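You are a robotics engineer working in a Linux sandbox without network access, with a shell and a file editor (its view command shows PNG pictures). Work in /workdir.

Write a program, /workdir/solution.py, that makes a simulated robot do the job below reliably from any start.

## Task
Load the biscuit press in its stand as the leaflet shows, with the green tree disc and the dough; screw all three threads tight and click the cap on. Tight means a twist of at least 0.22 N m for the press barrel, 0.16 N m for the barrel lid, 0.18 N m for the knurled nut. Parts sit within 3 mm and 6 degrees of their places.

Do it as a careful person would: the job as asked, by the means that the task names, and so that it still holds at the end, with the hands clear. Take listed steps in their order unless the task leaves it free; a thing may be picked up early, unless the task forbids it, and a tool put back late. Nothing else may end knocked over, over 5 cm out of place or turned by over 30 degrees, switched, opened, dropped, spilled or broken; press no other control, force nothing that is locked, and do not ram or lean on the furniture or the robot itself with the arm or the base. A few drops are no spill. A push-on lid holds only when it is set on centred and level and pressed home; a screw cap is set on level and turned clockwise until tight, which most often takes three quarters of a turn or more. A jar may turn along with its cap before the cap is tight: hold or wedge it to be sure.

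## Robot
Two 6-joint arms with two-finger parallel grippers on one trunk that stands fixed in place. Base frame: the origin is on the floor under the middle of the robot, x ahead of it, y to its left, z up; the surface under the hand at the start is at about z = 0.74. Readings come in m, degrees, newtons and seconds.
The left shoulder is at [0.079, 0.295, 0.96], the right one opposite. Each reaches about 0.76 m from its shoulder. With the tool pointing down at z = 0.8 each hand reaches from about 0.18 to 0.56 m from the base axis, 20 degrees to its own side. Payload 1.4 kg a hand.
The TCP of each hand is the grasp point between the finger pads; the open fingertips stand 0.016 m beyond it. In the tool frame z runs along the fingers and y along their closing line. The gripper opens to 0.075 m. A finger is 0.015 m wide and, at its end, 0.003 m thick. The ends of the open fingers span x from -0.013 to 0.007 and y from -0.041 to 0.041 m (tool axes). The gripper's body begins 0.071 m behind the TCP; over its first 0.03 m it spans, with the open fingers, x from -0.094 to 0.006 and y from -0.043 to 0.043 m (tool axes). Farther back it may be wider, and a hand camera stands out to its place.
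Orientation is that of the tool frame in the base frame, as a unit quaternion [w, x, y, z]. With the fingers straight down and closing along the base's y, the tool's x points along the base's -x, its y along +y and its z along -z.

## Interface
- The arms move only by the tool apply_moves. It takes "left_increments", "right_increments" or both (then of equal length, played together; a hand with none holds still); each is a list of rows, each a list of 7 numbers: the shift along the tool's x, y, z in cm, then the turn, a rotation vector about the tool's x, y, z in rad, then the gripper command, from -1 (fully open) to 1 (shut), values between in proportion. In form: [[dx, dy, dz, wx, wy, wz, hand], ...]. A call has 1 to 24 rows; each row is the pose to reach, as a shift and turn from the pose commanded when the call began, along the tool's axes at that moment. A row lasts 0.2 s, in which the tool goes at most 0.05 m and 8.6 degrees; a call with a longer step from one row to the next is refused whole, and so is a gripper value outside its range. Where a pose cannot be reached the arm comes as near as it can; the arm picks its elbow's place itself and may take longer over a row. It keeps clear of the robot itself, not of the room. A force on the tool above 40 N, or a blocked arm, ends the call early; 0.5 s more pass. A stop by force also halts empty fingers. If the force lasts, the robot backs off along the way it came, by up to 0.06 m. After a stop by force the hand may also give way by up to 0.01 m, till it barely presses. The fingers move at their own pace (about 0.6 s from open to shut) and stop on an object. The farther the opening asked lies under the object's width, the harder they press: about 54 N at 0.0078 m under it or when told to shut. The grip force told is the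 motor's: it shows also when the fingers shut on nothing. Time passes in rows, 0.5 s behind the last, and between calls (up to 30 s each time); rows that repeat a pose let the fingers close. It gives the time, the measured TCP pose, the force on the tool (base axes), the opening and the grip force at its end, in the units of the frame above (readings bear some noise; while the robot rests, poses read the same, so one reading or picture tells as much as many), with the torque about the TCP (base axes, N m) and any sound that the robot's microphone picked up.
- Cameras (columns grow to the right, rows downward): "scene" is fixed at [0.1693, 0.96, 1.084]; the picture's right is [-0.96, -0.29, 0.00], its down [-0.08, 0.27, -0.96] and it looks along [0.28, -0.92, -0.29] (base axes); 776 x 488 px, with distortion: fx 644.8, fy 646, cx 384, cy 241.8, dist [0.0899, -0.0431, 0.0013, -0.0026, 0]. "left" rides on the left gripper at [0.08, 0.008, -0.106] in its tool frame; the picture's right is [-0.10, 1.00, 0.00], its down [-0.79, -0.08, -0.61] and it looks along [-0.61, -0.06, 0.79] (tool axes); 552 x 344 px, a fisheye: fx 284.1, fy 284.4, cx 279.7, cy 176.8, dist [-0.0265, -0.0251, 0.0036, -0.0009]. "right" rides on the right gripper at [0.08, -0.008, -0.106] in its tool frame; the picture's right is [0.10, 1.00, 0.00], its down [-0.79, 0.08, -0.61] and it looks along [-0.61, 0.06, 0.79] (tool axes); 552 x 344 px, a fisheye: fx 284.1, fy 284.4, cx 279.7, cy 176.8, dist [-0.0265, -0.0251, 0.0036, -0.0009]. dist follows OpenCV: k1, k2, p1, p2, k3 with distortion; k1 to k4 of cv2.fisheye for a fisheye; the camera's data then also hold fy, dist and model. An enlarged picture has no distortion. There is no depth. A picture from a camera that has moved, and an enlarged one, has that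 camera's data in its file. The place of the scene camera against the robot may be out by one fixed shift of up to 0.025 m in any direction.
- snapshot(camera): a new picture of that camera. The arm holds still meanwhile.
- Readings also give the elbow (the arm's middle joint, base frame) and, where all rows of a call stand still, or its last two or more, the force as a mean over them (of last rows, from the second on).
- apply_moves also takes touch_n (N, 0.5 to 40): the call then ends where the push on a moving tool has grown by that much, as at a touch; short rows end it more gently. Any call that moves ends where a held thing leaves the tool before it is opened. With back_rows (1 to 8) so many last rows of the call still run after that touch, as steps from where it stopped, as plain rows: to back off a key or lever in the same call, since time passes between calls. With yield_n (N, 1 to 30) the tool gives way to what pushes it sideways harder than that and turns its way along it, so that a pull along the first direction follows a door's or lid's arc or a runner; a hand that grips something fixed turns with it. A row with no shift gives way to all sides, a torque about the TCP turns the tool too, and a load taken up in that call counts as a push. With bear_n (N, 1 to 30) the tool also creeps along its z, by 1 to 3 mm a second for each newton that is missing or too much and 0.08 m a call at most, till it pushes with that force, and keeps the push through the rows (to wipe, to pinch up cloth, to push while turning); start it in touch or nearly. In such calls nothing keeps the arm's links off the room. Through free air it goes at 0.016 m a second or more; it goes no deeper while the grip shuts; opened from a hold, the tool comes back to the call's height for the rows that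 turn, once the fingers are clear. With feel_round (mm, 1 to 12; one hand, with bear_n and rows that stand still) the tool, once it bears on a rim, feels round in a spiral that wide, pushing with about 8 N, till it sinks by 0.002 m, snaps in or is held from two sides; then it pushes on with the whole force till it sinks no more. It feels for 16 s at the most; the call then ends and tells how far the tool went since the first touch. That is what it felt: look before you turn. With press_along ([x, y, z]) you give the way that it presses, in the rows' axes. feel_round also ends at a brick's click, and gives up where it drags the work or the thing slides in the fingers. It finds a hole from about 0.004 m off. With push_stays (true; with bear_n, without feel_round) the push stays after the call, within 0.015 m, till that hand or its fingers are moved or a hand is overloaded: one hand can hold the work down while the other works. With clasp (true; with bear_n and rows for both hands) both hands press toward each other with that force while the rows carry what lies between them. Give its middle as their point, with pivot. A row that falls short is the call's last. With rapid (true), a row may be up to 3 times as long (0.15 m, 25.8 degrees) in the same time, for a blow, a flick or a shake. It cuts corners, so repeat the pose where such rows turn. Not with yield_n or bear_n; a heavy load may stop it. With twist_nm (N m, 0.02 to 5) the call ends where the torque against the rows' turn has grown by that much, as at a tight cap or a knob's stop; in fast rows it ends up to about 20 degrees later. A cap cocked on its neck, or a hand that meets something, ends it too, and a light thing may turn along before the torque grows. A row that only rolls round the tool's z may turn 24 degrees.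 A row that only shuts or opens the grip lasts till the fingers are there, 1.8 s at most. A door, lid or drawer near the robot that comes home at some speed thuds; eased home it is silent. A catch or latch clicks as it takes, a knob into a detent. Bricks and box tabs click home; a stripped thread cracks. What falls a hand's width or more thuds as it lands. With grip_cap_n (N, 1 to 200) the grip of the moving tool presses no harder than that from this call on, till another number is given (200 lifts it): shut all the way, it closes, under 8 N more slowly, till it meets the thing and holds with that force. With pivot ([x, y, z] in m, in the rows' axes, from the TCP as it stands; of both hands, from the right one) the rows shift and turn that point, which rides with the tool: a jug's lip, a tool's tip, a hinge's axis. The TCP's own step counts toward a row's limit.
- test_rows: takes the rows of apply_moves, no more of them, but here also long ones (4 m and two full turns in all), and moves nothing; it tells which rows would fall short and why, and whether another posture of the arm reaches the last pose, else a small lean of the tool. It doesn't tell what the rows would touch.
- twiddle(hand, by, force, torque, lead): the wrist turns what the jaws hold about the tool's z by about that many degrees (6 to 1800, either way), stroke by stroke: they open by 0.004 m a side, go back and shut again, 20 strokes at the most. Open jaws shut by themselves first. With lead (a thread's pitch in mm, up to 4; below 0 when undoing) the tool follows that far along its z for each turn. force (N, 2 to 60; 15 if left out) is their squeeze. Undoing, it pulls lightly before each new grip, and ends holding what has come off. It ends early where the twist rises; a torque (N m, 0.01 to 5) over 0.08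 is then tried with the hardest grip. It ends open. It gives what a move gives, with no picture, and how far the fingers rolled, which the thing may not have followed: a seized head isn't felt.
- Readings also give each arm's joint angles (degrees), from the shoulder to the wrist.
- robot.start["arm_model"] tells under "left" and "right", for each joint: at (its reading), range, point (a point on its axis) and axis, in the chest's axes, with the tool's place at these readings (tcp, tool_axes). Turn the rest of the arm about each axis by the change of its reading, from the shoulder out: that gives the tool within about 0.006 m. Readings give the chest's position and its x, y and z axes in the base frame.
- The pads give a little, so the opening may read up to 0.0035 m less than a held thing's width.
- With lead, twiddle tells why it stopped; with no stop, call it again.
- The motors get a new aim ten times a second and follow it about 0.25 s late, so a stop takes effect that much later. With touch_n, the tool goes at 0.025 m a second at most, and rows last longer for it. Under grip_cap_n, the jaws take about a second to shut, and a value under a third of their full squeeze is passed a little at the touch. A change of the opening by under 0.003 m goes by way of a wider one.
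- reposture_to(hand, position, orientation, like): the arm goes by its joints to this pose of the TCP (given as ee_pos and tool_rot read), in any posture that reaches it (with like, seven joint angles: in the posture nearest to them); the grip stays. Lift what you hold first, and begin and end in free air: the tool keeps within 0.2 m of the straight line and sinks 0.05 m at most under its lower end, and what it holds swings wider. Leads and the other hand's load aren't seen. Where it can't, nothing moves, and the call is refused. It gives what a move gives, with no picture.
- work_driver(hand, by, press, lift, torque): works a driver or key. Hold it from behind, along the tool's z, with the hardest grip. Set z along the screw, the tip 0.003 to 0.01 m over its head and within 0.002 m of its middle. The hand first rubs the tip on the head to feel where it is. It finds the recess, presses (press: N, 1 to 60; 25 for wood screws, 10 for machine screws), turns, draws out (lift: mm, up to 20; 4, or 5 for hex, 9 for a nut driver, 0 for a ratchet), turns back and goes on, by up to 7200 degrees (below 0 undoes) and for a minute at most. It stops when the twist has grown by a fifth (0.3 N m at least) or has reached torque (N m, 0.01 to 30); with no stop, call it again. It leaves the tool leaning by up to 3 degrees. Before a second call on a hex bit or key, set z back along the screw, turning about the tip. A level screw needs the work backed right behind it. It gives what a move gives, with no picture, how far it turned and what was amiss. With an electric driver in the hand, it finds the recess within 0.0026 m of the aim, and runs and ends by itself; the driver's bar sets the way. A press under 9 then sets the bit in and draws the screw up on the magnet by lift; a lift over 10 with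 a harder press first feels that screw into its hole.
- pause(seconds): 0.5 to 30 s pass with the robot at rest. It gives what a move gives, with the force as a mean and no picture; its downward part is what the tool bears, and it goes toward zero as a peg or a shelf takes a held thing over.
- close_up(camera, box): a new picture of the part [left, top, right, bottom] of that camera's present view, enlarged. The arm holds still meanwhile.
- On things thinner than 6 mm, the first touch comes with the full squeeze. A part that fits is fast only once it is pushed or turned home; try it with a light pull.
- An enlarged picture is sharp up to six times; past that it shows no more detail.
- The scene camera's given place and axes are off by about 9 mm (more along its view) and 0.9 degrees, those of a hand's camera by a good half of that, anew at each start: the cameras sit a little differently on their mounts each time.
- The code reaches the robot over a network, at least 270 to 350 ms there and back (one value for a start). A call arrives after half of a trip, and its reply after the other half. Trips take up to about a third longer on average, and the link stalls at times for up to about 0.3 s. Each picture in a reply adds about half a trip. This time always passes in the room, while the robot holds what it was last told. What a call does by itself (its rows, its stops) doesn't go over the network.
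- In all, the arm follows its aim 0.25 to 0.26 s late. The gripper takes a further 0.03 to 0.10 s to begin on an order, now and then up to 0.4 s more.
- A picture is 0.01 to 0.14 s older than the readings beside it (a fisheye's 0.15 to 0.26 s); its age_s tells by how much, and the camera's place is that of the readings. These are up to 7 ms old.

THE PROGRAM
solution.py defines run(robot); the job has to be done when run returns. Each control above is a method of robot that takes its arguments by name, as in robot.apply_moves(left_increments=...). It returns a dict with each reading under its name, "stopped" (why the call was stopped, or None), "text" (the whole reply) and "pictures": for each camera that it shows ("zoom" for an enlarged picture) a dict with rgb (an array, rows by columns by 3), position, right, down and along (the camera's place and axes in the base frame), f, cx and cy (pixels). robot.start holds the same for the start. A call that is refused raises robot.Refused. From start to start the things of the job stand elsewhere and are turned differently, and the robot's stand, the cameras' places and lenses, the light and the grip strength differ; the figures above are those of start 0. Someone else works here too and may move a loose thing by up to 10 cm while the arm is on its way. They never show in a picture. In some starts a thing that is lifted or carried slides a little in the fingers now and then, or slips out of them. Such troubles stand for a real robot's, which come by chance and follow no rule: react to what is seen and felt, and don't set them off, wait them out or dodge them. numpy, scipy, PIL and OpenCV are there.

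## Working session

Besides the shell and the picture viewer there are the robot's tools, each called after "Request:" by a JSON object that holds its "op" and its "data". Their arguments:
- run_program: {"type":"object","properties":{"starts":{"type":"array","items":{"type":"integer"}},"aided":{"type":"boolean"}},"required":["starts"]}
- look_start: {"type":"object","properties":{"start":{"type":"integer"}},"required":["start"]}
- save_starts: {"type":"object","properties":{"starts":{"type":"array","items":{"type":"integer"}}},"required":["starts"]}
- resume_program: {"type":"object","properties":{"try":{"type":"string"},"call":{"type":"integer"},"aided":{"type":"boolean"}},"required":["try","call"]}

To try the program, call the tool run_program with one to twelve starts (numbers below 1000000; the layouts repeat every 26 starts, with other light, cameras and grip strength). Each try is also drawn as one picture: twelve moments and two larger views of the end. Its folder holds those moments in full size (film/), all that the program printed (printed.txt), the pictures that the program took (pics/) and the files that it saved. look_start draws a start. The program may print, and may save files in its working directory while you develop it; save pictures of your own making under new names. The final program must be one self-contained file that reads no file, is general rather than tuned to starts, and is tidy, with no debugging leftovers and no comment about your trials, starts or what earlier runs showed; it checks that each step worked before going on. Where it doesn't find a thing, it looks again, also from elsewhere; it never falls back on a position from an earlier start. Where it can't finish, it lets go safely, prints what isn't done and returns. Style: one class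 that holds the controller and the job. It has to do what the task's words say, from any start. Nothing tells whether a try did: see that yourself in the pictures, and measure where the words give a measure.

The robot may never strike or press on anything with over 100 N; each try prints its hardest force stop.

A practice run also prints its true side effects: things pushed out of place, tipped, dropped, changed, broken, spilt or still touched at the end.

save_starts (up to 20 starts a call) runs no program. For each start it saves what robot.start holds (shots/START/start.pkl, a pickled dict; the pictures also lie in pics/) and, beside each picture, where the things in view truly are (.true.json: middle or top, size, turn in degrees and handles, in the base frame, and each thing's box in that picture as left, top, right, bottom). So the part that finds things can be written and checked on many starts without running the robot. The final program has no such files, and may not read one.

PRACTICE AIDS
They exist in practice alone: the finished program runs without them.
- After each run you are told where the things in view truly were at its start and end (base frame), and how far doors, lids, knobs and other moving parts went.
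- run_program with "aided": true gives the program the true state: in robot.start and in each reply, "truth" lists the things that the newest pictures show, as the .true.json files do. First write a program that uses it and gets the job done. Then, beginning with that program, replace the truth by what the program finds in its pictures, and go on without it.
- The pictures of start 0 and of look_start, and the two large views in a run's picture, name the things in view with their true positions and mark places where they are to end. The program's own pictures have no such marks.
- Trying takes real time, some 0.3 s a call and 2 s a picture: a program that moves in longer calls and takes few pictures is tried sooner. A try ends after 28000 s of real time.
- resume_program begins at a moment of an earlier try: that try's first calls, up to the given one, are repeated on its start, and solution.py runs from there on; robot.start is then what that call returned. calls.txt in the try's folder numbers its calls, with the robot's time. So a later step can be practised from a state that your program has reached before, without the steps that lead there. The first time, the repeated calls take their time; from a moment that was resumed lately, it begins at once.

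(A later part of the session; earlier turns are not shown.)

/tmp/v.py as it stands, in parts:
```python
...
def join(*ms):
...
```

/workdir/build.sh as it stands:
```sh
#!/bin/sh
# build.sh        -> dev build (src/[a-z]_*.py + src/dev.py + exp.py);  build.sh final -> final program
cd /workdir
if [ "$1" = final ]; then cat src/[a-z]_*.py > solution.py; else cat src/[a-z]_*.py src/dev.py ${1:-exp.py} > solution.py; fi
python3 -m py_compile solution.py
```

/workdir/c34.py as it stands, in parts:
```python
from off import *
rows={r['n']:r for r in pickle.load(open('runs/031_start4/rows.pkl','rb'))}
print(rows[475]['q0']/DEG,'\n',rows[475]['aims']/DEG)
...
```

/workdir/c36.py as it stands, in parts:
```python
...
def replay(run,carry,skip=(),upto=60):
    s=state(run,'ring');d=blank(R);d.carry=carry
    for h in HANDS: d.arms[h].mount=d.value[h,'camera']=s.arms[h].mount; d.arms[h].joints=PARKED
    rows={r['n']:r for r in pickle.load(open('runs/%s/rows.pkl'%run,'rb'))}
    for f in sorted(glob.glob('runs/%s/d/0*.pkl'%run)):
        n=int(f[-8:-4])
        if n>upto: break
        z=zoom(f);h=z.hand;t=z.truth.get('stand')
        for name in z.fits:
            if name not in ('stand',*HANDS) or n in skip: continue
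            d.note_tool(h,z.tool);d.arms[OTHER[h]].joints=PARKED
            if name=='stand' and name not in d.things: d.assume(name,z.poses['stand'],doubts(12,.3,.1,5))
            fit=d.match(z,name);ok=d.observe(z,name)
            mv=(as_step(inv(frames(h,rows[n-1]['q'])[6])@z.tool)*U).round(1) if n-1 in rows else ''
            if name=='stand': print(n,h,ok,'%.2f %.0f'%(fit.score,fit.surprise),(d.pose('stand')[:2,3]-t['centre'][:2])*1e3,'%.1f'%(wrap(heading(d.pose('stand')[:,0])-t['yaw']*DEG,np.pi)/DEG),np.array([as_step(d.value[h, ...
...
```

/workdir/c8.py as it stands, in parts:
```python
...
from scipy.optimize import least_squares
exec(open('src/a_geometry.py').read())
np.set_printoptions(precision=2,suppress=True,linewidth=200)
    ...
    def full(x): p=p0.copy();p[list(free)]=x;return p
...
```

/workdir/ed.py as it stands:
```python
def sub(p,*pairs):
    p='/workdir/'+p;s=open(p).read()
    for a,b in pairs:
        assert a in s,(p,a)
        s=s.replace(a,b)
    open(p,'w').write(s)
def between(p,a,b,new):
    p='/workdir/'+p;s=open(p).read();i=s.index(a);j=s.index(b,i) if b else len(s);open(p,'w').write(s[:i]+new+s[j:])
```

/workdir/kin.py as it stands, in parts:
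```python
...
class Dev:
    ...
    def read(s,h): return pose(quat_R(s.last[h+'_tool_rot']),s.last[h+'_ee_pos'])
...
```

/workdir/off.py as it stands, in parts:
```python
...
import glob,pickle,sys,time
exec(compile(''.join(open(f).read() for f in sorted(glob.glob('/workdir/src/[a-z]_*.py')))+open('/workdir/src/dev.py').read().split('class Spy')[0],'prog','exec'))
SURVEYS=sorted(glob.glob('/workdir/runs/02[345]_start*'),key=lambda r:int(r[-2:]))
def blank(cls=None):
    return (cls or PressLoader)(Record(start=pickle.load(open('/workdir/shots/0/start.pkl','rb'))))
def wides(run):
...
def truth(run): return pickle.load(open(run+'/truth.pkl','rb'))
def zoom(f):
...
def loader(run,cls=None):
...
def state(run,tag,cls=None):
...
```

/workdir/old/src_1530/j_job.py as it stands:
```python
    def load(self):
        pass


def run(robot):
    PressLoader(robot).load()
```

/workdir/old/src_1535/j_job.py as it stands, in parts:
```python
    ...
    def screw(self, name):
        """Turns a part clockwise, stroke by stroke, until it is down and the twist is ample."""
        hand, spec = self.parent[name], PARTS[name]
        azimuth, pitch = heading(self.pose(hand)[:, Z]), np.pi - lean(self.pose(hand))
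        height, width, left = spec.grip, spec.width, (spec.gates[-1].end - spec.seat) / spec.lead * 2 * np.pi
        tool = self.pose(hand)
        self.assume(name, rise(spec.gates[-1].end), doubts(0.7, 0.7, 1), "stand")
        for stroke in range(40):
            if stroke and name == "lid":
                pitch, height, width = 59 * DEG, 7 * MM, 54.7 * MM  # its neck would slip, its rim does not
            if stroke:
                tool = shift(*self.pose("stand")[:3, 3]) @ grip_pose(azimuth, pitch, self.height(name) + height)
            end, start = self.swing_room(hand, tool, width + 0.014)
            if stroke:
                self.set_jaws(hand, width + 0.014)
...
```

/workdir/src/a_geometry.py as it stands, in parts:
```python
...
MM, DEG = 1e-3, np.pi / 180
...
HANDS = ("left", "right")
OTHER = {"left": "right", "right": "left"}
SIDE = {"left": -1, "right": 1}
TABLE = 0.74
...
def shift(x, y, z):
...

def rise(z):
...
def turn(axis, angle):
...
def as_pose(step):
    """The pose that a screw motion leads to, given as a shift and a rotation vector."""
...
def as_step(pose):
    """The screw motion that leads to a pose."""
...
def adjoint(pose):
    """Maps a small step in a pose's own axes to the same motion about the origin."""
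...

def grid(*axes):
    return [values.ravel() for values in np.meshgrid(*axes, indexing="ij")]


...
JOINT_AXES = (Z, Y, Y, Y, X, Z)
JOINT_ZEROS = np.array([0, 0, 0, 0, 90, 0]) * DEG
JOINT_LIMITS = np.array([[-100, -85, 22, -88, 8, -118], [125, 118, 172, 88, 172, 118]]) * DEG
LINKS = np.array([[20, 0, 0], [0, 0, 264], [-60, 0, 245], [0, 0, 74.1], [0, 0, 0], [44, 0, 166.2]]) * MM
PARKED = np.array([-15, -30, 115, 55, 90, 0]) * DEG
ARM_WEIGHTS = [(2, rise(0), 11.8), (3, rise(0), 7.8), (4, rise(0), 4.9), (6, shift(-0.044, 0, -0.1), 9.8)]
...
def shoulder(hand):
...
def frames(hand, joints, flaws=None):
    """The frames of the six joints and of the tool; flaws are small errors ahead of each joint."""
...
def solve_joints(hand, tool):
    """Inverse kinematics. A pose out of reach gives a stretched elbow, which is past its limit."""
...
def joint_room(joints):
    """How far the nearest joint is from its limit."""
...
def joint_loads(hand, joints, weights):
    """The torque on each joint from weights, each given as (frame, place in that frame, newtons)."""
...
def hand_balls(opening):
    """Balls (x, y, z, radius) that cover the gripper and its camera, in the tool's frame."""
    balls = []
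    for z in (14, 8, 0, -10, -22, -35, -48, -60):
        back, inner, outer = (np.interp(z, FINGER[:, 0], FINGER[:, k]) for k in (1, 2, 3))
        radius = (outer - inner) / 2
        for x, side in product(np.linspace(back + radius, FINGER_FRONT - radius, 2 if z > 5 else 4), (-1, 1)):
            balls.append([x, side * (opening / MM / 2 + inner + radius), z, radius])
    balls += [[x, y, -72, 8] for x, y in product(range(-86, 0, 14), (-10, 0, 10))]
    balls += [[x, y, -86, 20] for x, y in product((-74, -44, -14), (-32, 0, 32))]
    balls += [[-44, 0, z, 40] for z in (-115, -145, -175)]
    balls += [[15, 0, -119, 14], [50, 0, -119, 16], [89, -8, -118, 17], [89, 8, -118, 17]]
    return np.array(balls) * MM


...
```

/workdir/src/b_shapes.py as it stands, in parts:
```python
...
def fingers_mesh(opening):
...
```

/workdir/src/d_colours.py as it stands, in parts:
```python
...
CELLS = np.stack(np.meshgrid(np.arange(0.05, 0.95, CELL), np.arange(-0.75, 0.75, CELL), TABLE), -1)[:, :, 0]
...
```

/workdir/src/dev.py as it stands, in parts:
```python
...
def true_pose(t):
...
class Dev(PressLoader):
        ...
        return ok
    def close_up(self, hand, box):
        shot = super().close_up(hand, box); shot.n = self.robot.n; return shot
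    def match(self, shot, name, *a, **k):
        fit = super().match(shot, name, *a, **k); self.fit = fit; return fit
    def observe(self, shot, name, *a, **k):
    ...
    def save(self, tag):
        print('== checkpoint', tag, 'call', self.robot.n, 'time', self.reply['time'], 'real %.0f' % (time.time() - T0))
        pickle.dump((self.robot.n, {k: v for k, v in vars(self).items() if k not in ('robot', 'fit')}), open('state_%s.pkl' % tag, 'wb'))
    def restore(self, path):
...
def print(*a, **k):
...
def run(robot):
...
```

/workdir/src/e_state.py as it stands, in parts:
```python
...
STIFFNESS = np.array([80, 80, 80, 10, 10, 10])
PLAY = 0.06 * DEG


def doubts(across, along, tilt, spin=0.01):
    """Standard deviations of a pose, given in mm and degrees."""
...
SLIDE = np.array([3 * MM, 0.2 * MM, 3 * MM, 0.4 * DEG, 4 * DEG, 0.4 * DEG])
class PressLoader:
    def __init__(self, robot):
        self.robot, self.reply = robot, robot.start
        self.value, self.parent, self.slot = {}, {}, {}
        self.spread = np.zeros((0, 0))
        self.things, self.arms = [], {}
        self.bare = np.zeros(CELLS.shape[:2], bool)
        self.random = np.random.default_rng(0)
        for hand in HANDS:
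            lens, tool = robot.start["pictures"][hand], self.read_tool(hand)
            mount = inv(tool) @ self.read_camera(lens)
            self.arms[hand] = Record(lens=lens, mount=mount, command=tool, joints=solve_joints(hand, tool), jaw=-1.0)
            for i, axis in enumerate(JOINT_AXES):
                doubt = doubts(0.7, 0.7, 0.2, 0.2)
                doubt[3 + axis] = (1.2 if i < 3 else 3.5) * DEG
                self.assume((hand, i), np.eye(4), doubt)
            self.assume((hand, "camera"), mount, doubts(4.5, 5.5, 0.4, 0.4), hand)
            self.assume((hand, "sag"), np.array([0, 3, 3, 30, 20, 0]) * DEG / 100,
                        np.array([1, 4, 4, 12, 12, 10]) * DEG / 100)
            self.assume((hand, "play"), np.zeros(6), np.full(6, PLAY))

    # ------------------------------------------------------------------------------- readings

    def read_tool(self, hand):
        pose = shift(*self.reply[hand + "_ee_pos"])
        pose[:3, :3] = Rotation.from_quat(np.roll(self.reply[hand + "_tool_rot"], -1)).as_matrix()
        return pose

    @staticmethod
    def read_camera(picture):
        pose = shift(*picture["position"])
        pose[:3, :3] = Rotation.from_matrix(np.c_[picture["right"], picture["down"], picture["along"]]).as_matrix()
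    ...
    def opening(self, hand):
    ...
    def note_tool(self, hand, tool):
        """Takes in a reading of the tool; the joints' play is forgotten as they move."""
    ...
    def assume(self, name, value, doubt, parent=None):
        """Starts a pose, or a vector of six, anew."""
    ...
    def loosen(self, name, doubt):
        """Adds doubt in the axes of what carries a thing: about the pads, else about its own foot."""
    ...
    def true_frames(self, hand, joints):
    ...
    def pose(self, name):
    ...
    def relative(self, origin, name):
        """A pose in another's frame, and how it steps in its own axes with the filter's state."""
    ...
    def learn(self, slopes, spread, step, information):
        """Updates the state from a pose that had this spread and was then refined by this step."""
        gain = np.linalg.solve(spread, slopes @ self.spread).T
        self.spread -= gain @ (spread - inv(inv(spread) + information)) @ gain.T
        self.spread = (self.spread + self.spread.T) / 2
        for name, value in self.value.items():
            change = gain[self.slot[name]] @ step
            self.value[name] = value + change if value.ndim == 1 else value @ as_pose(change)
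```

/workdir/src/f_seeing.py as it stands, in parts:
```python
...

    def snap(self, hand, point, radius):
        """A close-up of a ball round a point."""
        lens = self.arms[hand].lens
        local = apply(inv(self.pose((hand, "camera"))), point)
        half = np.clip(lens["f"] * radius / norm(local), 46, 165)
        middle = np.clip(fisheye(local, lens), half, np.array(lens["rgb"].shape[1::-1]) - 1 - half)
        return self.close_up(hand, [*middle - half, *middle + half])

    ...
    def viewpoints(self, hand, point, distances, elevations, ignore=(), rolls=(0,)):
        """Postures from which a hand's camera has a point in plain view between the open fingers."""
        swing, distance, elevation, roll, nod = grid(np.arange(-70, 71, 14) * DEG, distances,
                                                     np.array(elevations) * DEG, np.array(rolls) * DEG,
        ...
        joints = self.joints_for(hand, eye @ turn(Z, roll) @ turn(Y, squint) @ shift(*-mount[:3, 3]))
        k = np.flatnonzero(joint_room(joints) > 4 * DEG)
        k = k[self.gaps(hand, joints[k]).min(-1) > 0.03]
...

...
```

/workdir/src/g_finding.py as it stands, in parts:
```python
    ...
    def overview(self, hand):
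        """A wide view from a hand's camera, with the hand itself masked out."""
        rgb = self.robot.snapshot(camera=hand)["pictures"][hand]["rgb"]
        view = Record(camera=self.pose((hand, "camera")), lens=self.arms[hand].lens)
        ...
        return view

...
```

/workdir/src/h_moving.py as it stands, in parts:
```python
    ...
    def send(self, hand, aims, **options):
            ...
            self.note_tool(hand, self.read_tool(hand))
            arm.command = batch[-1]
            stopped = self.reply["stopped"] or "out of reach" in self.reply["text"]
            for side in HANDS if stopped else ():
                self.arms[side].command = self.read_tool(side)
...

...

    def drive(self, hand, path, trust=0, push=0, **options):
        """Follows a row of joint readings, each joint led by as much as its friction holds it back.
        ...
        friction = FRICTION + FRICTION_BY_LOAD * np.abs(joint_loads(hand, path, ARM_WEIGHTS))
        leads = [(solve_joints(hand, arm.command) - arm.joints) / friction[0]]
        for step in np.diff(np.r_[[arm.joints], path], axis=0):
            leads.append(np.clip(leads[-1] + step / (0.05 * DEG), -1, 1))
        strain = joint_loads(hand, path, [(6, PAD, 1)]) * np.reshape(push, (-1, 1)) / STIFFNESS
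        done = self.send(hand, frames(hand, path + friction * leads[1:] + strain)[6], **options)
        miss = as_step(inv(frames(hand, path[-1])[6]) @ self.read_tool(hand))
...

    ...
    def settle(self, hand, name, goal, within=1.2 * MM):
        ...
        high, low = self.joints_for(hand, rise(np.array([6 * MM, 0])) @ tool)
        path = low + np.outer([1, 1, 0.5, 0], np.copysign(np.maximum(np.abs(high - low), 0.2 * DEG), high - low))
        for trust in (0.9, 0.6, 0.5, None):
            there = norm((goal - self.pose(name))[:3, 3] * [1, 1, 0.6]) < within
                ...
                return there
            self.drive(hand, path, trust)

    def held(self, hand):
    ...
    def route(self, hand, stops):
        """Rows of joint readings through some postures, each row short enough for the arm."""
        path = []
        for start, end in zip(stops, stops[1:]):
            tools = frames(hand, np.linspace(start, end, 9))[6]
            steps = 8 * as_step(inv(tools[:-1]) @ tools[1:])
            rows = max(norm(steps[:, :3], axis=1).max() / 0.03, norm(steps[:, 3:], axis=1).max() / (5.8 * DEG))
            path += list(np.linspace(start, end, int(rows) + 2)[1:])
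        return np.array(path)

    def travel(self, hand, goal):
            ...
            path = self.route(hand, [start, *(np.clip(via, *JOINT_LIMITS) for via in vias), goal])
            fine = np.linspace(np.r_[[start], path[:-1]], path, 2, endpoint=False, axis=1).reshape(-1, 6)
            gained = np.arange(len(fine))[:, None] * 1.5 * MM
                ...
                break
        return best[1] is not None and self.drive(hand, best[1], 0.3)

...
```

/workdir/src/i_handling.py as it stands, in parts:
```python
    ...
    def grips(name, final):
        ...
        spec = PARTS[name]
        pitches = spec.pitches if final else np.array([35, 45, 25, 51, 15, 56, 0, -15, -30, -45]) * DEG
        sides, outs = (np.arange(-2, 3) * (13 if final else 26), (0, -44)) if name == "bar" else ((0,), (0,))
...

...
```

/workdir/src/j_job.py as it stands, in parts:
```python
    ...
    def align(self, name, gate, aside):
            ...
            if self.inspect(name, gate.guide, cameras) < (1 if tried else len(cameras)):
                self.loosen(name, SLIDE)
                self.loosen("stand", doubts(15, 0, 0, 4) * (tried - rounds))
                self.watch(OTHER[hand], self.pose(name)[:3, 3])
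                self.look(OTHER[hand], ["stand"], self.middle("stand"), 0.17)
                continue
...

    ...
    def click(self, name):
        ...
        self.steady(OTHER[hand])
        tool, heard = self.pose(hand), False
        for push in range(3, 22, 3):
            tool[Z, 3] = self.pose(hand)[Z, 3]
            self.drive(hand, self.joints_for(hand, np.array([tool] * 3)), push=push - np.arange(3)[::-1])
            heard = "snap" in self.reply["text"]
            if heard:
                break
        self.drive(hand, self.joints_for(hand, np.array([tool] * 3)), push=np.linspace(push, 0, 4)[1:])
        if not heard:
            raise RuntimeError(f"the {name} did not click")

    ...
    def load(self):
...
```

```bash
cd /workdir && export OMP_NUM_THREADS=1 OPENBLAS_NUM_THREADS=1; ls runs/024_start64 runs/024_start64/d | head -80 | tr '\n' ' '; ls shots | tr '\n' ' '; cat > c38.py <<'EOF'
from c36 import *
from multiprocessing import Pool
def replay(run,upto=130,base=15,tilt=.5):
    d=blank(R);d.carry=1
    rows=pickle.load(open('%s/rows.pkl'%run,'rb'))
    q0={h:[r['q0'] for r in rows if r['hand']==h][0] for h in HANDS}
    m=(loader(run) if run[-11:-8] in('023','024','025') else state(run.split('/')[-1],'ring'))
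    for h in HANDS:
        d.arms[h].mount=d.value[h,'camera']=m.arms[h].mount; d.arms[h].joints=PARKED
        d.loosen((h,0),doubts(base,base,tilt))
    tot=[]
    for f in sorted(glob.glob('%s/d/0*.pkl'%run)):
        n=int(f[-8:-4])
        if n>upto: break
        z=zoom(f);h=z.hand
        for name in z.fits:
            if name not in HANDS and (z.parent.get(name) is not None or name not in z.truth or name not in z.poses or name in('dough','star','heart','disc')): continue
            d.note_tool(h,z.tool);d.arms[OTHER[h]].joints=PARKED
            if name not in HANDS and name not in d.things:
                p=true_pose(z.truth[name]);p[2,3]=TABLE
                d.assume(name,p,doubts(.5,.3,.1,.4 if name=='stand' else 3))
            fit=d.match(z,name);ok=d.observe(z,name,.5);tot.append(fit.surprise)
    s='%s n %d sur %.1f'%(run[-11:],len(tot),np.mean(tot));out=[]
    for h in HANDS:
        e=(d.true_frames(h,q0[h])[6]-frames(h,q0[h])[6])[:3,3]*1e3
        e2=(frames(h,q0[h],[d.value[h,i] for i in range(6)])[6]-frames(h,q0[h])[6])[:3,3]*1e3
        j=np.array([as_step(d.value[h,i])[3+a]/DEG for i,a in enumerate(JOINT_AXES)]);b=as_step(d.value[h,0])*U
        s+='\n  %s base %s tcp %s nosag %s'%(j.round(1),b[:5].round(1),e.round(1),e2.round(1));out.append(np.r_[j,b[:5],e,e2,d.value[h,'sag']/DEG])
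    return s,out
with Pool(2) as p: o=p.map(replay,['runs/031_start4','runs/030_start1','runs/027_start2']+SURVEYS)
print('\n'.join(s for s,_ in o[:12]));a=np.array([x for _,y in o for x in y]);print(a.mean(0),'\n',a.std(0),'\n',abs(a).max(0))
EOF
python3 c38.py
```

```text
runs/024_start64: calls.txt d film film.png log.txt pics printed.txt rows.pkl solution.py truth.pkl  runs/024_start64/d: 0005.pkl 0005.png 0007.pkl 0007.png 0009.pkl 0009.png 0011.pkl 0011.png 0013.pkl 0013.png 0015.pkl 0015.png 0018.pkl 0018.png 0019.pkl 0019.png 0020.pkl 0020.png 0021.pkl 0021.png 0024.pkl 0024.png 0027.pkl 0027.png 0032.pkl 0032.png 0034.pkl 0034.png 0036.pkl 0036.png 0038.pkl 0038.png 0040.pkl 0040.png 0042.pkl 0042.png 0045.pkl 0045.png 0046.pkl 0046.png 0047.pkl 0047.png w0003.pkl w0003.png w0017.pkl w0017.png w0023.pkl w0023.png w0026.pkl w0026.png w0030.pkl w0030.png w0044.pkl w0044.png w0049.pkl w0049.png w0051.pkl w0051.png 0 1 10 11 12 13 14 15 16 17 18 19 2 20 21 22 23 24 25 26 28 29 3 30 31 32 33 34 35 36 37 38 39 4 5 6 7 8 9 /031_start4 n 43 sur 2.6
  [ 1.  -0.2 -0.4  4.1  3.2 -1.2] base [16.1  3.2 -3.8  0.3 -0.4] tcp [-1.   5.3  1.9] nosag [-0.8  5.2  3.8]
  [-0.3 -0.2  0.2 -2.9 -0.2 -4.2] base [-11.4   3.4   2.9   0.1  -0.3] tcp [-2.2 -4.9  0.2] nosag [-1.8 -4.7  1.4]
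/030_start1 n 43 sur 2.5
  [ 0.1 -0.   0.3  0.  -0.8  0.6] base [ 0.1 -3.8 -1.4  0.2 -1.2] tcp [-1.3 -0.7  0.9] nosag [-0.9 -0.6  3.4]
  [-0.  -0.3 -1.  -0.8  0.7 -2.6] base [-9.  -0.5 -2.9 -0.5 -0.2] tcp [-3.8 -6.9  3.5] nosag [-3.1 -7.1  4.8]
/027_start2 n 34 sur 2.3
  [-0.  -0.1 -0.  -0.  -0.   4.6] base [ 1.1 -4.  -0.2  0.1 -0.5] tcp [0.5 0.  0. ] nosag [ 1.1 -0.4  2.8]
  [ 0.2 -0.   0.6 -0.6  1.   7.2] base [ 1.2 -1.9 -1.4 -0.1 -1.2] tcp [ 0.8  0.8 -0.2] nosag [1.  1.4 2.2]
023_start52 n 20 sur 2.3
  [-0.5  0.1  0.6  0.6 -1.3 -0.4] base [ 5.9 -0.8  0.2  0.1 -0.9] tcp [-0.2 -0.5 -0.5] nosag [ 0.5 -0.5  1.8]
  [-0.9 -0.2  0.3 -0.4 -1.8 -1.6] base [-0.4  0.2  1.  -0.3 -0.6] tcp [-0.5 -0.9 -0.1] nosag [ 0.3 -0.6  2.5]
023_start53 n 18 sur 2.3
  [ 0.5 -0.5  0.4  0.1 -0.8  1.3] base [-0.4 -6.3 -1.3  0.3 -0.8] tcp [-1.4  0.4  0.6] nosag [-1.1  0.3  2.3]
  [ 0.5 -0.4 -0.3 -0.7  0.5 -2.3] base [-2.7  2.3 -0.6 -0.2 -0.8] tcp [ 0.8 -0.6  3.7] nosag [ 1.  -1.2  6. ]
024_start54 n 20 sur 1.4
  [ 0.1 -0.2 -0.  -0.2 -0.1  4.9] base [-0.9 -3.8  1.3  0.2 -0.3] tcp [-0.6 -0.1  0.6] nosag [ 0.  -0.5  3.3]
  [ 0.1 -0.4 -0.1  0.   0.7  6.8] base [ 1.3 -1.6 -1.9 -0.1 -0.7] tcp [1.3 1.3 1. ] nosag [1.7 1.5 2.7]
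024_start55 n 20 sur 2.0
  [ 0.3 -0.5 -0.2  0.6  0.9  1.9] base [ 2.4 -1.  -2.1  0.2 -0.3] tcp [-1.2 -0.3  0.7] nosag [-0.5 -0.6  3.5]
  [ 0.2 -0.5 -0.8 -3.8  0.6 -0.7] base [-17.9   0.9  -0.9  -0.3  -0.1] tcp [ -3.5 -10.5   3. ] nosag [ -3.2 -10.7   4.7]
023_start56 n 18 sur 2.2
  [ 0.7 -0.1  0.3  3.2  2.8 -1.4] base [12.8  3.3  1.8  0.2  0.3] tcp [-2.3  5.3  1.9] nosag [-1.8  4.8  3.2]
  [-0.5 -0.3 -0.5 -2.7 -0.5 -4.7] base [-13.7   2.5   1.   -0.2  -0.2] tcp [-2.3 -6.2  2.1] nosag [-1.8 -6.8  3.9]
024_start57 n 19 sur 1.8
  [-0.2 -0.9  0.8 -4.2 -2.6  3.7] base [-14.5  -8.5   3.7   0.   -0.5] tcp [-0.9 -5.8  0.3] nosag [ 0.  -6.2  3.5]
  [0.3 0.  0.4 2.3 1.8 0.2] base [12.4  1.7  1.2  0.2 -0.8] tcp [ 2.9 -7.7  2.4] nosag [ 3.6 -7.3  4.7]
024_start58 n 20 sur 1.6
  [ 0.1 -0.4 -0.5 -3.1  0.3 -0.6] base [-13.5   2.6   1.8  -0.1   0. ] tcp [ 0.5 -1.7  1.7] nosag [ 0.5 -1.4  3.5]
  [-0.1 -0.1 -0.   2.6 -0.3  0.2] base [11.3 -1.4 -2.7 -0.2 -0.5] tcp [ 3.  -9.4 -1.7] nosag [ 3.5 -9.   1. ]
024_start59 n 20 sur 2.7
  [-0.  -0.5  0.6  4.8  0.1  0.2] base [23.  -0.7 -3.9  0.3 -0.8] tcp [ 1.1 10.7 -0. ] nosag [ 1.9 10.5  2.5]
  [ 0.  -0.4 -0.2 -0.5  0.  -3.1] base [-2.1  0.7 -2.8 -0.  -0.8] tcp [-0.4 -0.2  1. ] nosag [ 0.2 -0.   3.6]
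024_start60 n 20 sur 1.7
  [ 0.2 -0.5 -0.2 -3.  -1.  -1.8] base [-15.2  -1.9   0.4   0.2  -0.2] tcp [-2.9 -6.8  0.6] nosag [-2.5 -6.8  2.5]
  [ 0.4 -0.5 -0.3  0.1  0.   2.2] base [-0.  -2.1 -1.7 -0.2 -0.3] tcp [1.  0.9 1.9] nosag [1.5 0.3 3.4]
[ 0.05 -0.31  0.09  0.16 -0.06 -0.18  1.45 -0.56 -0.43  0.04 -0.5  -0.28 -1.69  1.18  0.29 -1.75  3.24  0.    0.04  0.03  0.3   0.23 -0.  ] 
 [ 0.37  0.26  0.42  2.42  1.3   2.8  11.09  3.19  2.06  0.23  0.29  1.92  5.14  1.33  1.95  5.06  1.25  0.    0.01  0.    0.02  0.02  0.  ] 
 [ 1.05  0.93  1.04  6.24  3.66  7.2  27.94 10.05  5.2   0.69  1.17  4.36 14.45  4.84  5.13 15.    6.4   0.    0.07  0.04  0.34  0.26  0.  ]
```

```bash
cd /workdir && export OMP_NUM_THREADS=1 OPENBLAS_NUM_THREADS=1
python3 - <<'EOF'
s=open('c38.py').read()
s=s.replace("out.append(np.r_[j,b[:5],e,e2,d.value[h,'sag']/DEG])","out.append((h,[d.value[h,i] for i in range(6)],d.value[h,'sag']))")
s=s[:s.index("print('\\n'.join")]+"pickle.dump([x for _,y in o for x in y],open('flaws.pkl','wb'))\n"
open('c38b.py','w').write(s)
EOF
python3 c38b.py; cat > c39.py <<'EOF'
from off import *
F=pickle.load(open('flaws.pkl','rb'))
for x,y,z in product((.25,.35,.45),(.3,.25,.2),(.85,.96,1.05)):
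    E=[]
    for h,fl,sag in F:
        q=solve_joints(h,shift(x,-SIDE[h]*y,z)@turn(Y,np.pi))
        E.append((frames(h,q+sag*joint_loads(h,q,ARM_WEIGHTS),fl)[6]-frames(h,q)[6])[:3,3]*1e3)
    print(x,y,z,np.mean(E,0),np.std(E,0),abs(np.array(E)).max(0))
EOF
python3 c39.py
```

```text
0.25 0.3 0.85 [ 0.19 -0.35  1.51] [1.88 1.5  0.97] [4.5  4.82 3.7 ]
0.25 0.3 0.96 [-0.65 -0.46  1.27] [1.43 1.59 0.94] [4.22 4.98 3.24]
0.25 0.3 1.05 [-1.21 -0.57  1.29] [1.42 1.79 0.93] [4.86 5.88 3.31]
0.25 0.25 0.85 [ 0.3  -0.2   1.35] [1.68 2.52 0.96] [4.48 5.13 3.48]
0.25 0.25 0.96 [-0.55 -0.34  1.12] [1.25 2.36 0.94] [3.69 5.15 3.02]
0.25 0.25 1.05 [-1.12 -0.47  1.13] [1.29 2.33 0.93] [3.73 5.47 3.09]
0.25 0.2 0.85 [ 0.48 -0.09  1.15] [1.66 4.49 0.96] [4.83 9.74 3.39]
0.25 0.2 0.96 [-0.37 -0.24  0.93] [1.42 4.19 0.96] [4.09 9.74 2.67]
0.25 0.2 1.05 [-0.93 -0.39  0.94] [1.55 3.99 0.95] [ 4.13 10.24  2.73]
0.35 0.3 0.85 [-0.03 -0.42  1.93] [1.78 1.35 0.95] [4.45 4.74 4.06]
0.35 0.3 0.96 [-0.64 -0.5   1.76] [1.41 1.38 0.9 ] [4.14 3.58 3.71]
0.35 0.3 1.05 [-0.96 -0.59  1.79] [1.41 1.57 0.9 ] [4.54 4.2  3.77]
0.35 0.25 0.85 [ 0.07 -0.32  1.76] [1.63 1.84 0.92] [4.31 4.01 3.74]
0.35 0.25 0.96 [-0.54 -0.41  1.59] [1.24 1.69 0.86] [3.64 4.5  3.41]
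0.35 0.25 1.05 [-0.87 -0.52  1.62] [1.28 1.72 0.86] [3.6  4.92 3.51]
0.35 0.2 0.85 [ 0.21 -0.24  1.52] [1.5  3.24 0.89] [4.26 6.66 3.47]
0.35 0.2 0.96 [-0.39 -0.35  1.37] [1.19 2.98 0.85] [3.66 6.5  3.15]
0.35 0.2 1.05 [-0.71 -0.47  1.41] [1.32 2.84 0.85] [3.41 7.22 3.27]
0.45 0.3 0.85 [-0.15 -0.51  1.85] [1.56 1.59 1.16] [4.25 4.78 4.11]
0.45 0.3 0.96 [-0.4  -0.57  1.79] [1.29 1.57 1.14] [4.17 3.94 3.97]
0.45 0.3 1.05 [-0.28 -0.61  1.96] [1.54 1.72 1.22] [4.4  4.58 4.34]
0.45 0.25 0.85 [-0.05 -0.45  1.67] [1.45 1.75 1.11] [4.01 3.96 3.56]
0.45 0.25 0.96 [-0.3  -0.52  1.61] [1.18 1.6  1.08] [3.82 4.16 3.45]
0.45 0.25 1.05 [-0.2  -0.58  1.8 ] [1.47 1.64 1.17] [4.2  4.48 3.88]
0.45 0.2 0.85 [ 0.09 -0.39  1.42] [1.36 2.65 1.08] [3.95 4.88 3.33]
0.45 0.2 0.96 [-0.15 -0.48  1.38] [1.15 2.39 1.06] [3.7  5.1  3.25]
0.45 0.2 1.05 [-0.1  -0.55  1.57] [1.49 2.28 1.13] [3.93 5.3  3.62]
```

```bash
cd /workdir && export OMP_NUM_THREADS=1 OPENBLAS_NUM_THREADS=1; cat > c40.py <<'EOF'
from off import *
from multiprocessing import Pool
def replay(run):
    d=blank()
    m=loader(run);out=[];su=[]
    for h in HANDS: d.arms[h].mount=d.value[h,'camera']=m.arms[h].mount; d.arms[h].joints=PARKED
    for f in sorted(glob.glob('%s/d/0*.pkl'%run)):
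        z=zoom(f);h=z.hand
        for name in z.fits:
            if name not in HANDS and (name not in z.truth or name not in z.poses or name in('dough','star','heart','disc')): continue
            d.note_tool(h,z.tool);d.arms[OTHER[h]].joints=PARKED
            if name not in HANDS and name not in d.things:
                p=true_pose(z.truth[name]);p[2,3]=TABLE
                d.assume(name,p,doubts(15,.3,.1,5))
            fit=d.match(z,name);ok=d.observe(z,name,.5);su.append(fit.surprise)
            if ok and name not in HANDS: out.append(norm((d.pose(name)-true_pose(z.truth[name]))[:2,3])*1e3)
    return np.mean(su),np.mean(out),np.max(out),len(out)
with Pool(2) as p: o=np.array(p.map(replay,SURVEYS))
print(o.T.round(1),o.mean(0))
EOF
python3 c40.py
python3 - <<'EOF'
from ed import *
between('src/e_state.py','    def __init__','    # ------------------------------------------------------------------------------- readings','''    def __init__(self, robot):
        self.robot, self.reply = robot, robot.pause(seconds=1)
        self.value, self.parent, self.slot = {}, {}, {}
        self.spread = np.zeros((0, 0))
        self.things, self.arms = [], {}
        self.bare = np.zeros(CELLS.shape[:2], bool)
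        self.random = np.random.default_rng(0)
        self.snapped = False
        for hand in HANDS:
            self.add_arm(hand)

    def add_arm(self, hand):
        """Starts the filter's picture of an arm: its errors are unknown, but they nearly cancel
        where the tool hangs ahead of the shoulder."""
        lens, tool = self.robot.snapshot(camera=hand)["pictures"][hand], self.read_tool(hand)
        ahead = solve_joints(hand, shift(0.35, -0.28 * SIDE[hand], 0.96) @ turn(Y, np.pi))
        mount = inv(tool) @ self.read_camera(lens)
        self.arms[hand] = Record(lens=lens, mount=mount, command=tool, joints=ahead, jaw=-1.0)
        for i, axis in enumerate(JOINT_AXES):
            doubt = doubts(0.7, 0.7, 0.2, 0.2) if i else doubts(30, 6, 0.5)
            doubt[3 + axis] = JOINT_DOUBTS[i]
            self.assume((hand, i), rise(0 if i else 3 * MM), doubt)
        self.assume((hand, "camera"), mount, doubts(4.5, 5.5, 0.4, 0.4), hand)
        self.assume((hand, "sag"), SAG.copy(), SAG / 6 + 0.025 * DEG)
        self.assume((hand, "play"), np.zeros(6), np.full(6, PLAY))
        slopes = self.relative(None, hand)[1][:3]
        self.learn(slopes, slopes @ self.spread @ slopes.T, np.zeros(3), np.eye(3) / (2.5 * MM) ** 2)
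        self.note_tool(hand, tool)

''')
sub('src/e_state.py',('PLAY = 0.06 * DEG\n','SAG = np.array([0, 0.04, 0.03, 0.3, 0.23, 0]) * DEG\nJOINT_DOUBTS = np.array([0.8, 1, 0.8, 3.5, 2.5, 3.5]) * DEG\nPLAY = 0.06 * DEG\n'),
('''        self.spread = (self.spread + self.spread.T) / 2
        for name, value in self.value.items():
            change = gain[self.slot[name]] @ step
            self.value[name] = value + change if value.ndim == 1 else value @ as_pose(change)
''','''        for name, slot in self.slot.items():
            if self.value[name].ndim == 1:
                self.value[name] = self.value[name] + gain[slot] @ step
            else:
                change = as_pose(gain[slot] @ step)
                self.value[name], axes = self.value[name] @ change, adjoint(inv(change))
                self.spread[slot] = axes @ self.spread[slot]
                self.spread[:, slot] = self.spread[:, slot] @ axes.T
        self.spread = (self.spread + self.spread.T) / 2
'''))
sub('off.py',("    return (cls or PressLoader)(Record(start=pickle.load(open('/workdir/shots/0/start.pkl','rb'))))","    s=pickle.load(open('/workdir/shots/0/start.pkl','rb'))\n    return (cls or PressLoader)(Record(start=s,pause=lambda **k:s,snapshot=lambda **k:s))"))
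EOF
python3 c40.py
```

```text
[[ 1.8  1.6  1.1  2.1  2.3  2.4  1.5  2.1  1.7  2.4  1.1  1.9  3.   2.2  1.8  2.5  1.7  1.8  1.1  1.9  3.3  1.4  1.5  2.2  1.6  1.8]
 [ 4.3  4.3  3.1 10.1 13.5 13.1 13.4 12.7 13.7 14.5  3.1  9.5 10.4  8.8  2.3 13.4  5.3  8.   6.8  3.8 13.7  4.4  9.5  8.4  8.2  5.8]
 [ 9.1  6.6  7.9 19.9 16.4 19.6 16.6 20.2 18.3 22.3  6.7 16.1 30.9 12.5  4.4 24.4  9.9 10.3 10.2  8.9 23.3  9.8 20.7 23.6 12.7 11.4]
 [16.  14.  16.  14.  12.  15.  15.  14.  15.  14.  16.  16.  14.  16.  16.  15.  15.  15.  15.  16.  15.  16.  16.  14.  15.  15. ]] [ 1.91  8.63 15.1  15.  ]
[[ 1.7  1.3  1.   1.6  1.5  1.4  1.3  1.4  1.3  1.7  1.1  1.1  1.5  1.7  1.6  1.4  1.5  1.4  1.1  1.6  1.5  1.2  1.2  1.6  1.4  1.6]
 [ 2.7  1.9  2.3  2.1  1.9  1.9  2.2  2.9  2.8  1.9  2.3  2.6  2.4  3.   1.9  1.4  2.4  2.   3.2  2.3  2.9  2.5  2.9  1.9  1.7  2.3]
 [ 5.9  4.5  7.4  5.   4.6  4.1  5.7  7.   5.2  3.9  4.5  6.   6.1  6.   3.7  4.2  5.6  4.7  6.6  3.9  4.7  4.9  4.7  3.4  5.  10.8]
 [16.  14.  16.  15.  12.  15.  15.  16.  15.  15.  16.  16.  14.  16.  16.  15.  15.  15.  15.  16.  15.  16.  16.  14.  15.  16. ]] [ 1.42  2.33  5.31 15.19]
```

```bash
cd /workdir && export OMP_NUM_THREADS=1 OPENBLAS_NUM_THREADS=1; python3 - <<'EOF'
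from ed import *
sub('src/a_geometry.py',('''def grid(*axes):''','''def eased(path):
    """A row of points, without its first, in steps that begin and end gently."""
    count = len(path) + 1
    marks = np.cumsum(np.minimum(np.minimum(np.arange(1, count + 1) / 2, np.arange(count, 0, -1) / 4), 1))
    return np.array([np.interp(marks, np.linspace(0, marks[-1], len(path)), column) for column in path.T]).T


def grid(*axes):'''),
('[[-100, -85, 22, -88, 8, -118]','[[-100, -85, 20, -88, 8, -118]'),
('''    balls += [[15, 0, -119, 14], [50, 0, -119, 16], [89, -8, -118, 17], [89, 8, -118, 17]]
''','''    balls += [[15, 0, -119, 14], [50, 0, -119, 16]]
    balls += [[89 - 3 * ahead, y, -118 + 4 * ahead, 14] for ahead, y in product((-1, 1), (-10, 10))]
'''))
between('src/f_seeing.py','    def close_up','    def snap','''    def picture(self, hand, box=None):
        """A picture from a hand's camera, or a close-up of a box in it, once the arm is at rest."""
        arm = self.arms[hand]
        for _ in range(3):
            if box is None:
                picture = self.robot.snapshot(camera=hand)["pictures"][hand]
            else:
                picture = self.robot.close_up(camera=hand, box=[int(edge) for edge in box])["pictures"]["zoom"]
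            tool = self.read_camera(picture) @ inv(arm.mount)
            sway = as_step(inv(frames(hand, arm.joints)[6]) @ tool)
            self.note_tool(hand, tool)
            if norm(sway[:3]) < 1.5 * MM and norm(sway[3:]) < 0.3 * DEG:
                break
        return picture

    def close_up(self, hand, box):
        picture = self.picture(hand, box)
        return Record(hand=hand, focal=picture["f"], centre=np.array([picture["cx"], picture["cy"]]) - 0.5,
                      image=cv2.GaussianBlur(picture["rgb"].astype(np.float32), (0, 0), 0.7), maps={},
                      fingers={side: fingers_mesh(self.opening(side)) for side in HANDS})

''')
sub('src/f_seeing.py',('k = np.flatnonzero(joint_room(joints) > 4 * DEG)','k = np.flatnonzero((joint_room(joints) > 4 * DEG) & (joints[:, 2] > 42 * DEG))'))
sub('src/g_finding.py',('rgb = self.robot.snapshot(camera=hand)["pictures"][hand]["rgb"]','rgb = self.picture(hand)["rgb"]'))
sub('src/h_moving.py',('''            arm.command = batch[-1]
''','''            arm.command = batch[-1]
            self.snapped |= "snap" in self.reply["text"]
'''),
('def drive(self, hand, path, trust=0, push=0, **options):','def drive(self, hand, path, trust=0, push=0, leads=None, **options):'),
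('''        leads = [(solve_joints(hand, arm.command) - arm.joints) / friction[0]]
        for step in np.diff(np.r_[[arm.joints], path], axis=0):
            leads.append(np.clip(leads[-1] + step / (0.05 * DEG), -1, 1))
''','''        if leads is None:
            lead, leads = (solve_joints(hand, arm.command) - arm.joints) / friction[0], []
            for step in np.diff(np.r_[[arm.joints], path], axis=0):
                lead = np.clip(lead + step / (0.05 * DEG), -1, 1)
                leads.append(lead)
'''),('friction * leads[1:] + strain','friction * leads + strain'),
('''        path = low + np.outer([1, 1, 0.5, 0], np.copysign(np.maximum(np.abs(high - low), 0.2 * DEG), high - low))
''','''        shares = np.array([0.5, 1, 1, 0.85, 0.65, 0.45, 0.28, 0.14, 0.05, 0])[:, None]
        path = low + shares * np.copysign(np.maximum(np.abs(high - low), 0.2 * DEG), high - low)
'''),('self.drive(hand, path, trust)\n','self.drive(hand, path, trust, leads=(2 * shares - 1) * np.sign(high - low))\n'),
('''        path = []
        for start, end in zip(stops, stops[1:]):
            tools = frames(hand, np.linspace(start, end, 9))[6]
            steps = 8 * as_step(inv(tools[:-1]) @ tools[1:])
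            rows = max(norm(steps[:, :3], axis=1).max() / 0.03, norm(steps[:, 3:], axis=1).max() / (5.8 * DEG))
''','''        path = [stops[0]]
        for start, end in zip(stops, stops[1:]):
            tools = frames(hand, np.linspace(start, end, 9))[6]
            rates = 8 * as_step(inv(tools[:-1]) @ tools[1:])
            rows = max(norm(rates[:, :3], axis=1).max() / 0.03, norm(rates[:, 3:], axis=1).max() / (5.8 * DEG))
'''),
('np.linspace(np.r_[[start], path[:-1]], path, 2, endpoint=False, axis=1)','np.linspace(path[:-1], path[1:], 2, endpoint=False, axis=1)'),
('self.drive(hand, best[1], 0.3)','self.drive(hand, eased(best[1]), 0.3)'))
sub('src/i_handling.py',('np.array([35, 45, 25, 51, 15, 56, 0, -15, -30, -45])','np.array([35, 45, 25, 51, 54, 15, 56, 57.5, 0, -15, -30, -45])'))
sub('src/dev.py',('''    def close_up(self, hand, box):
        shot = super().close_up(hand, box); shot.n = self.robot.n; return shot
''','''    def picture(self, hand, box=None):
        n = self.robot.n; T = frames(hand, self.arms[hand].joints)[6]; self.pic = p = super().picture(hand, box); e = as_step(inv(T) @ frames(hand, self.arms[hand].joints)[6]) * U
        if self.robot.n > n + 1: print('   #%d retook %d sway' % (n, self.robot.n - n - 1), e.round(1))
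        return p
    def close_up(self, hand, box):
        shot = super().close_up(hand, box); shot.n = self.robot.n; shot.rgb = self.pic['rgb']; shot.tool = frames(hand, self.arms[hand].joints)[6]; return shot
'''),("('robot', 'fit')","('robot', 'fit', 'pic')"))
EOF
python3 - <<'EOF'
from off import *
for n in (2,3,4,6,12): print(np.diff(np.r_[0,eased(np.arange(n)[:,None]*1.)[:,0]]))
EOF
time python3 c21.py
```

```text
[0.4 0.4 0.2]
[0.5  0.75 0.5  0.25]
[0.5  1.   0.75 0.5  0.25]
[0.5  1.   1.   1.   0.75 0.5  0.25]
[0.5  1.   1.   1.   1.   1.   1.   1.   1.   1.   0.75 0.5  0.25]
 4 [0.5  0.07] VIA[ 0.49 -0.19]7sbar:r35/6.9 VIA[ 0.53 -0.15]4scap:r56/6.3 
 9 [0.37 0.03] bar:r48/6.4 
10 [ 0.47 -0.03] bar:r48/5.3 
12 [0.53 0.05] VIA[0.35 0.08]8sbar:r51/9.2 
23 [0.39 0.12] ring:r35/8.1 
24 [0.63 0.03] VIA[0.51 0.22]4sbar:r51/12.5 
25 [0.54 0.04] VIA[ 0.57 -0.13]6sbar:r35/6.6 
real	0m28.072s
user	0m46.115s
sys	0m0.108s
```

```bash
cd /workdir && python3 - <<'EOF'
from ed import *
sub('src/j_job.py',('''        tool, heard = self.pose(hand), False
''','''        tool = self.pose(hand)
'''),('''            heard = "snap" in self.reply["text"]
            if heard:
''','''            if self.snapped:
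'''),('if not heard:','if not self.snapped:'),
('''        self.loosen(name, SLIDE)
        for gate in gates:
''','''        self.loosen(name, SLIDE)
        self.snapped = False
        for gate in gates:
'''))
EOF
./build.sh
```

```text
(no output)
```

Request:
{"op": "run_program", "data": {"starts": [4], "aided": true}}

```text
start 4: the program ran to its end; ended at 704 s after 428 calls; force stops 0; side effects: none; picture: runs/033_start4/film.png
truly, at the start (base frame, m): filling stand middle [0.499, 0.074, 0.752], turned 48.0 degrees; disc ring middle [0.251, -0.029, 0.749], turned 4.0 degrees; tree disc middle [0.281, 0.238, 0.76], turned -32.0 degrees; chilled dough roll middle [0.272, 0.086, 0.772], turned -119.0 degrees; press plunger middle [0.473, -0.075, 0.807], turned 147.0 degrees; finger bar middle [0.596, -0.271, 0.744], turned 131.0 degrees; press barrel middle [0.502, 0.24, 0.785], turned -72.0 degrees; barrel lid middle [0.595, -0.111, 0.757], turned -161.0 degrees; knurled nut middle [0.693, -0.012, 0.746], turned -111.0 degrees; push cap middle [0.755, -0.137, 0.753], turned -9.0 degrees; heart disc middle [0.347, 0.196, 0.76], turned -32.0 degrees; disc rest middle [0.281, 0.238, 0.749], turned -32.0 degrees; star disc middle [0.216, 0.28, 0.76], turned -32.0 degrees; dough coaster middle [0.159, 0.194, 0.743], turned -45.0 degrees
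truly, at the end (base frame, m): filling stand middle [0.5, 0.074, 0.752], turned 48.0 degrees; disc ring middle [0.5, 0.074, 0.763], turned -70.0 degrees; tree disc middle [0.501, 0.072, 0.764], turned -101.0 degrees; chilled dough roll middle [0.272, 0.086, 0.772], turned -119.0 degrees; press plunger middle [0.473, -0.075, 0.807], turned 147.0 degrees; finger bar middle [0.596, -0.271, 0.744], turned 131.0 degrees; press barrel middle [0.502, 0.24, 0.785], turned -72.0 degrees; barrel lid middle [0.595, -0.111, 0.757], turned -161.0 degrees; knurled nut middle [0.693, -0.012, 0.746], turned -111.0 degrees; push cap middle [0.755, -0.137, 0.753], turned -9.0 degrees; star disc middle [0.216, 0.28, 0.76], turned -32.0 degrees; disc rest middle [0.281, 0.238, 0.749], turned -32.0 degrees; heart disc middle [0.347, 0.196, 0.76], turned -32.0 degrees; dough coaster middle [0.159, 0.194, 0.743], turned -45.0 degrees
calls 428 pics 181 real 762 in calls 706
```

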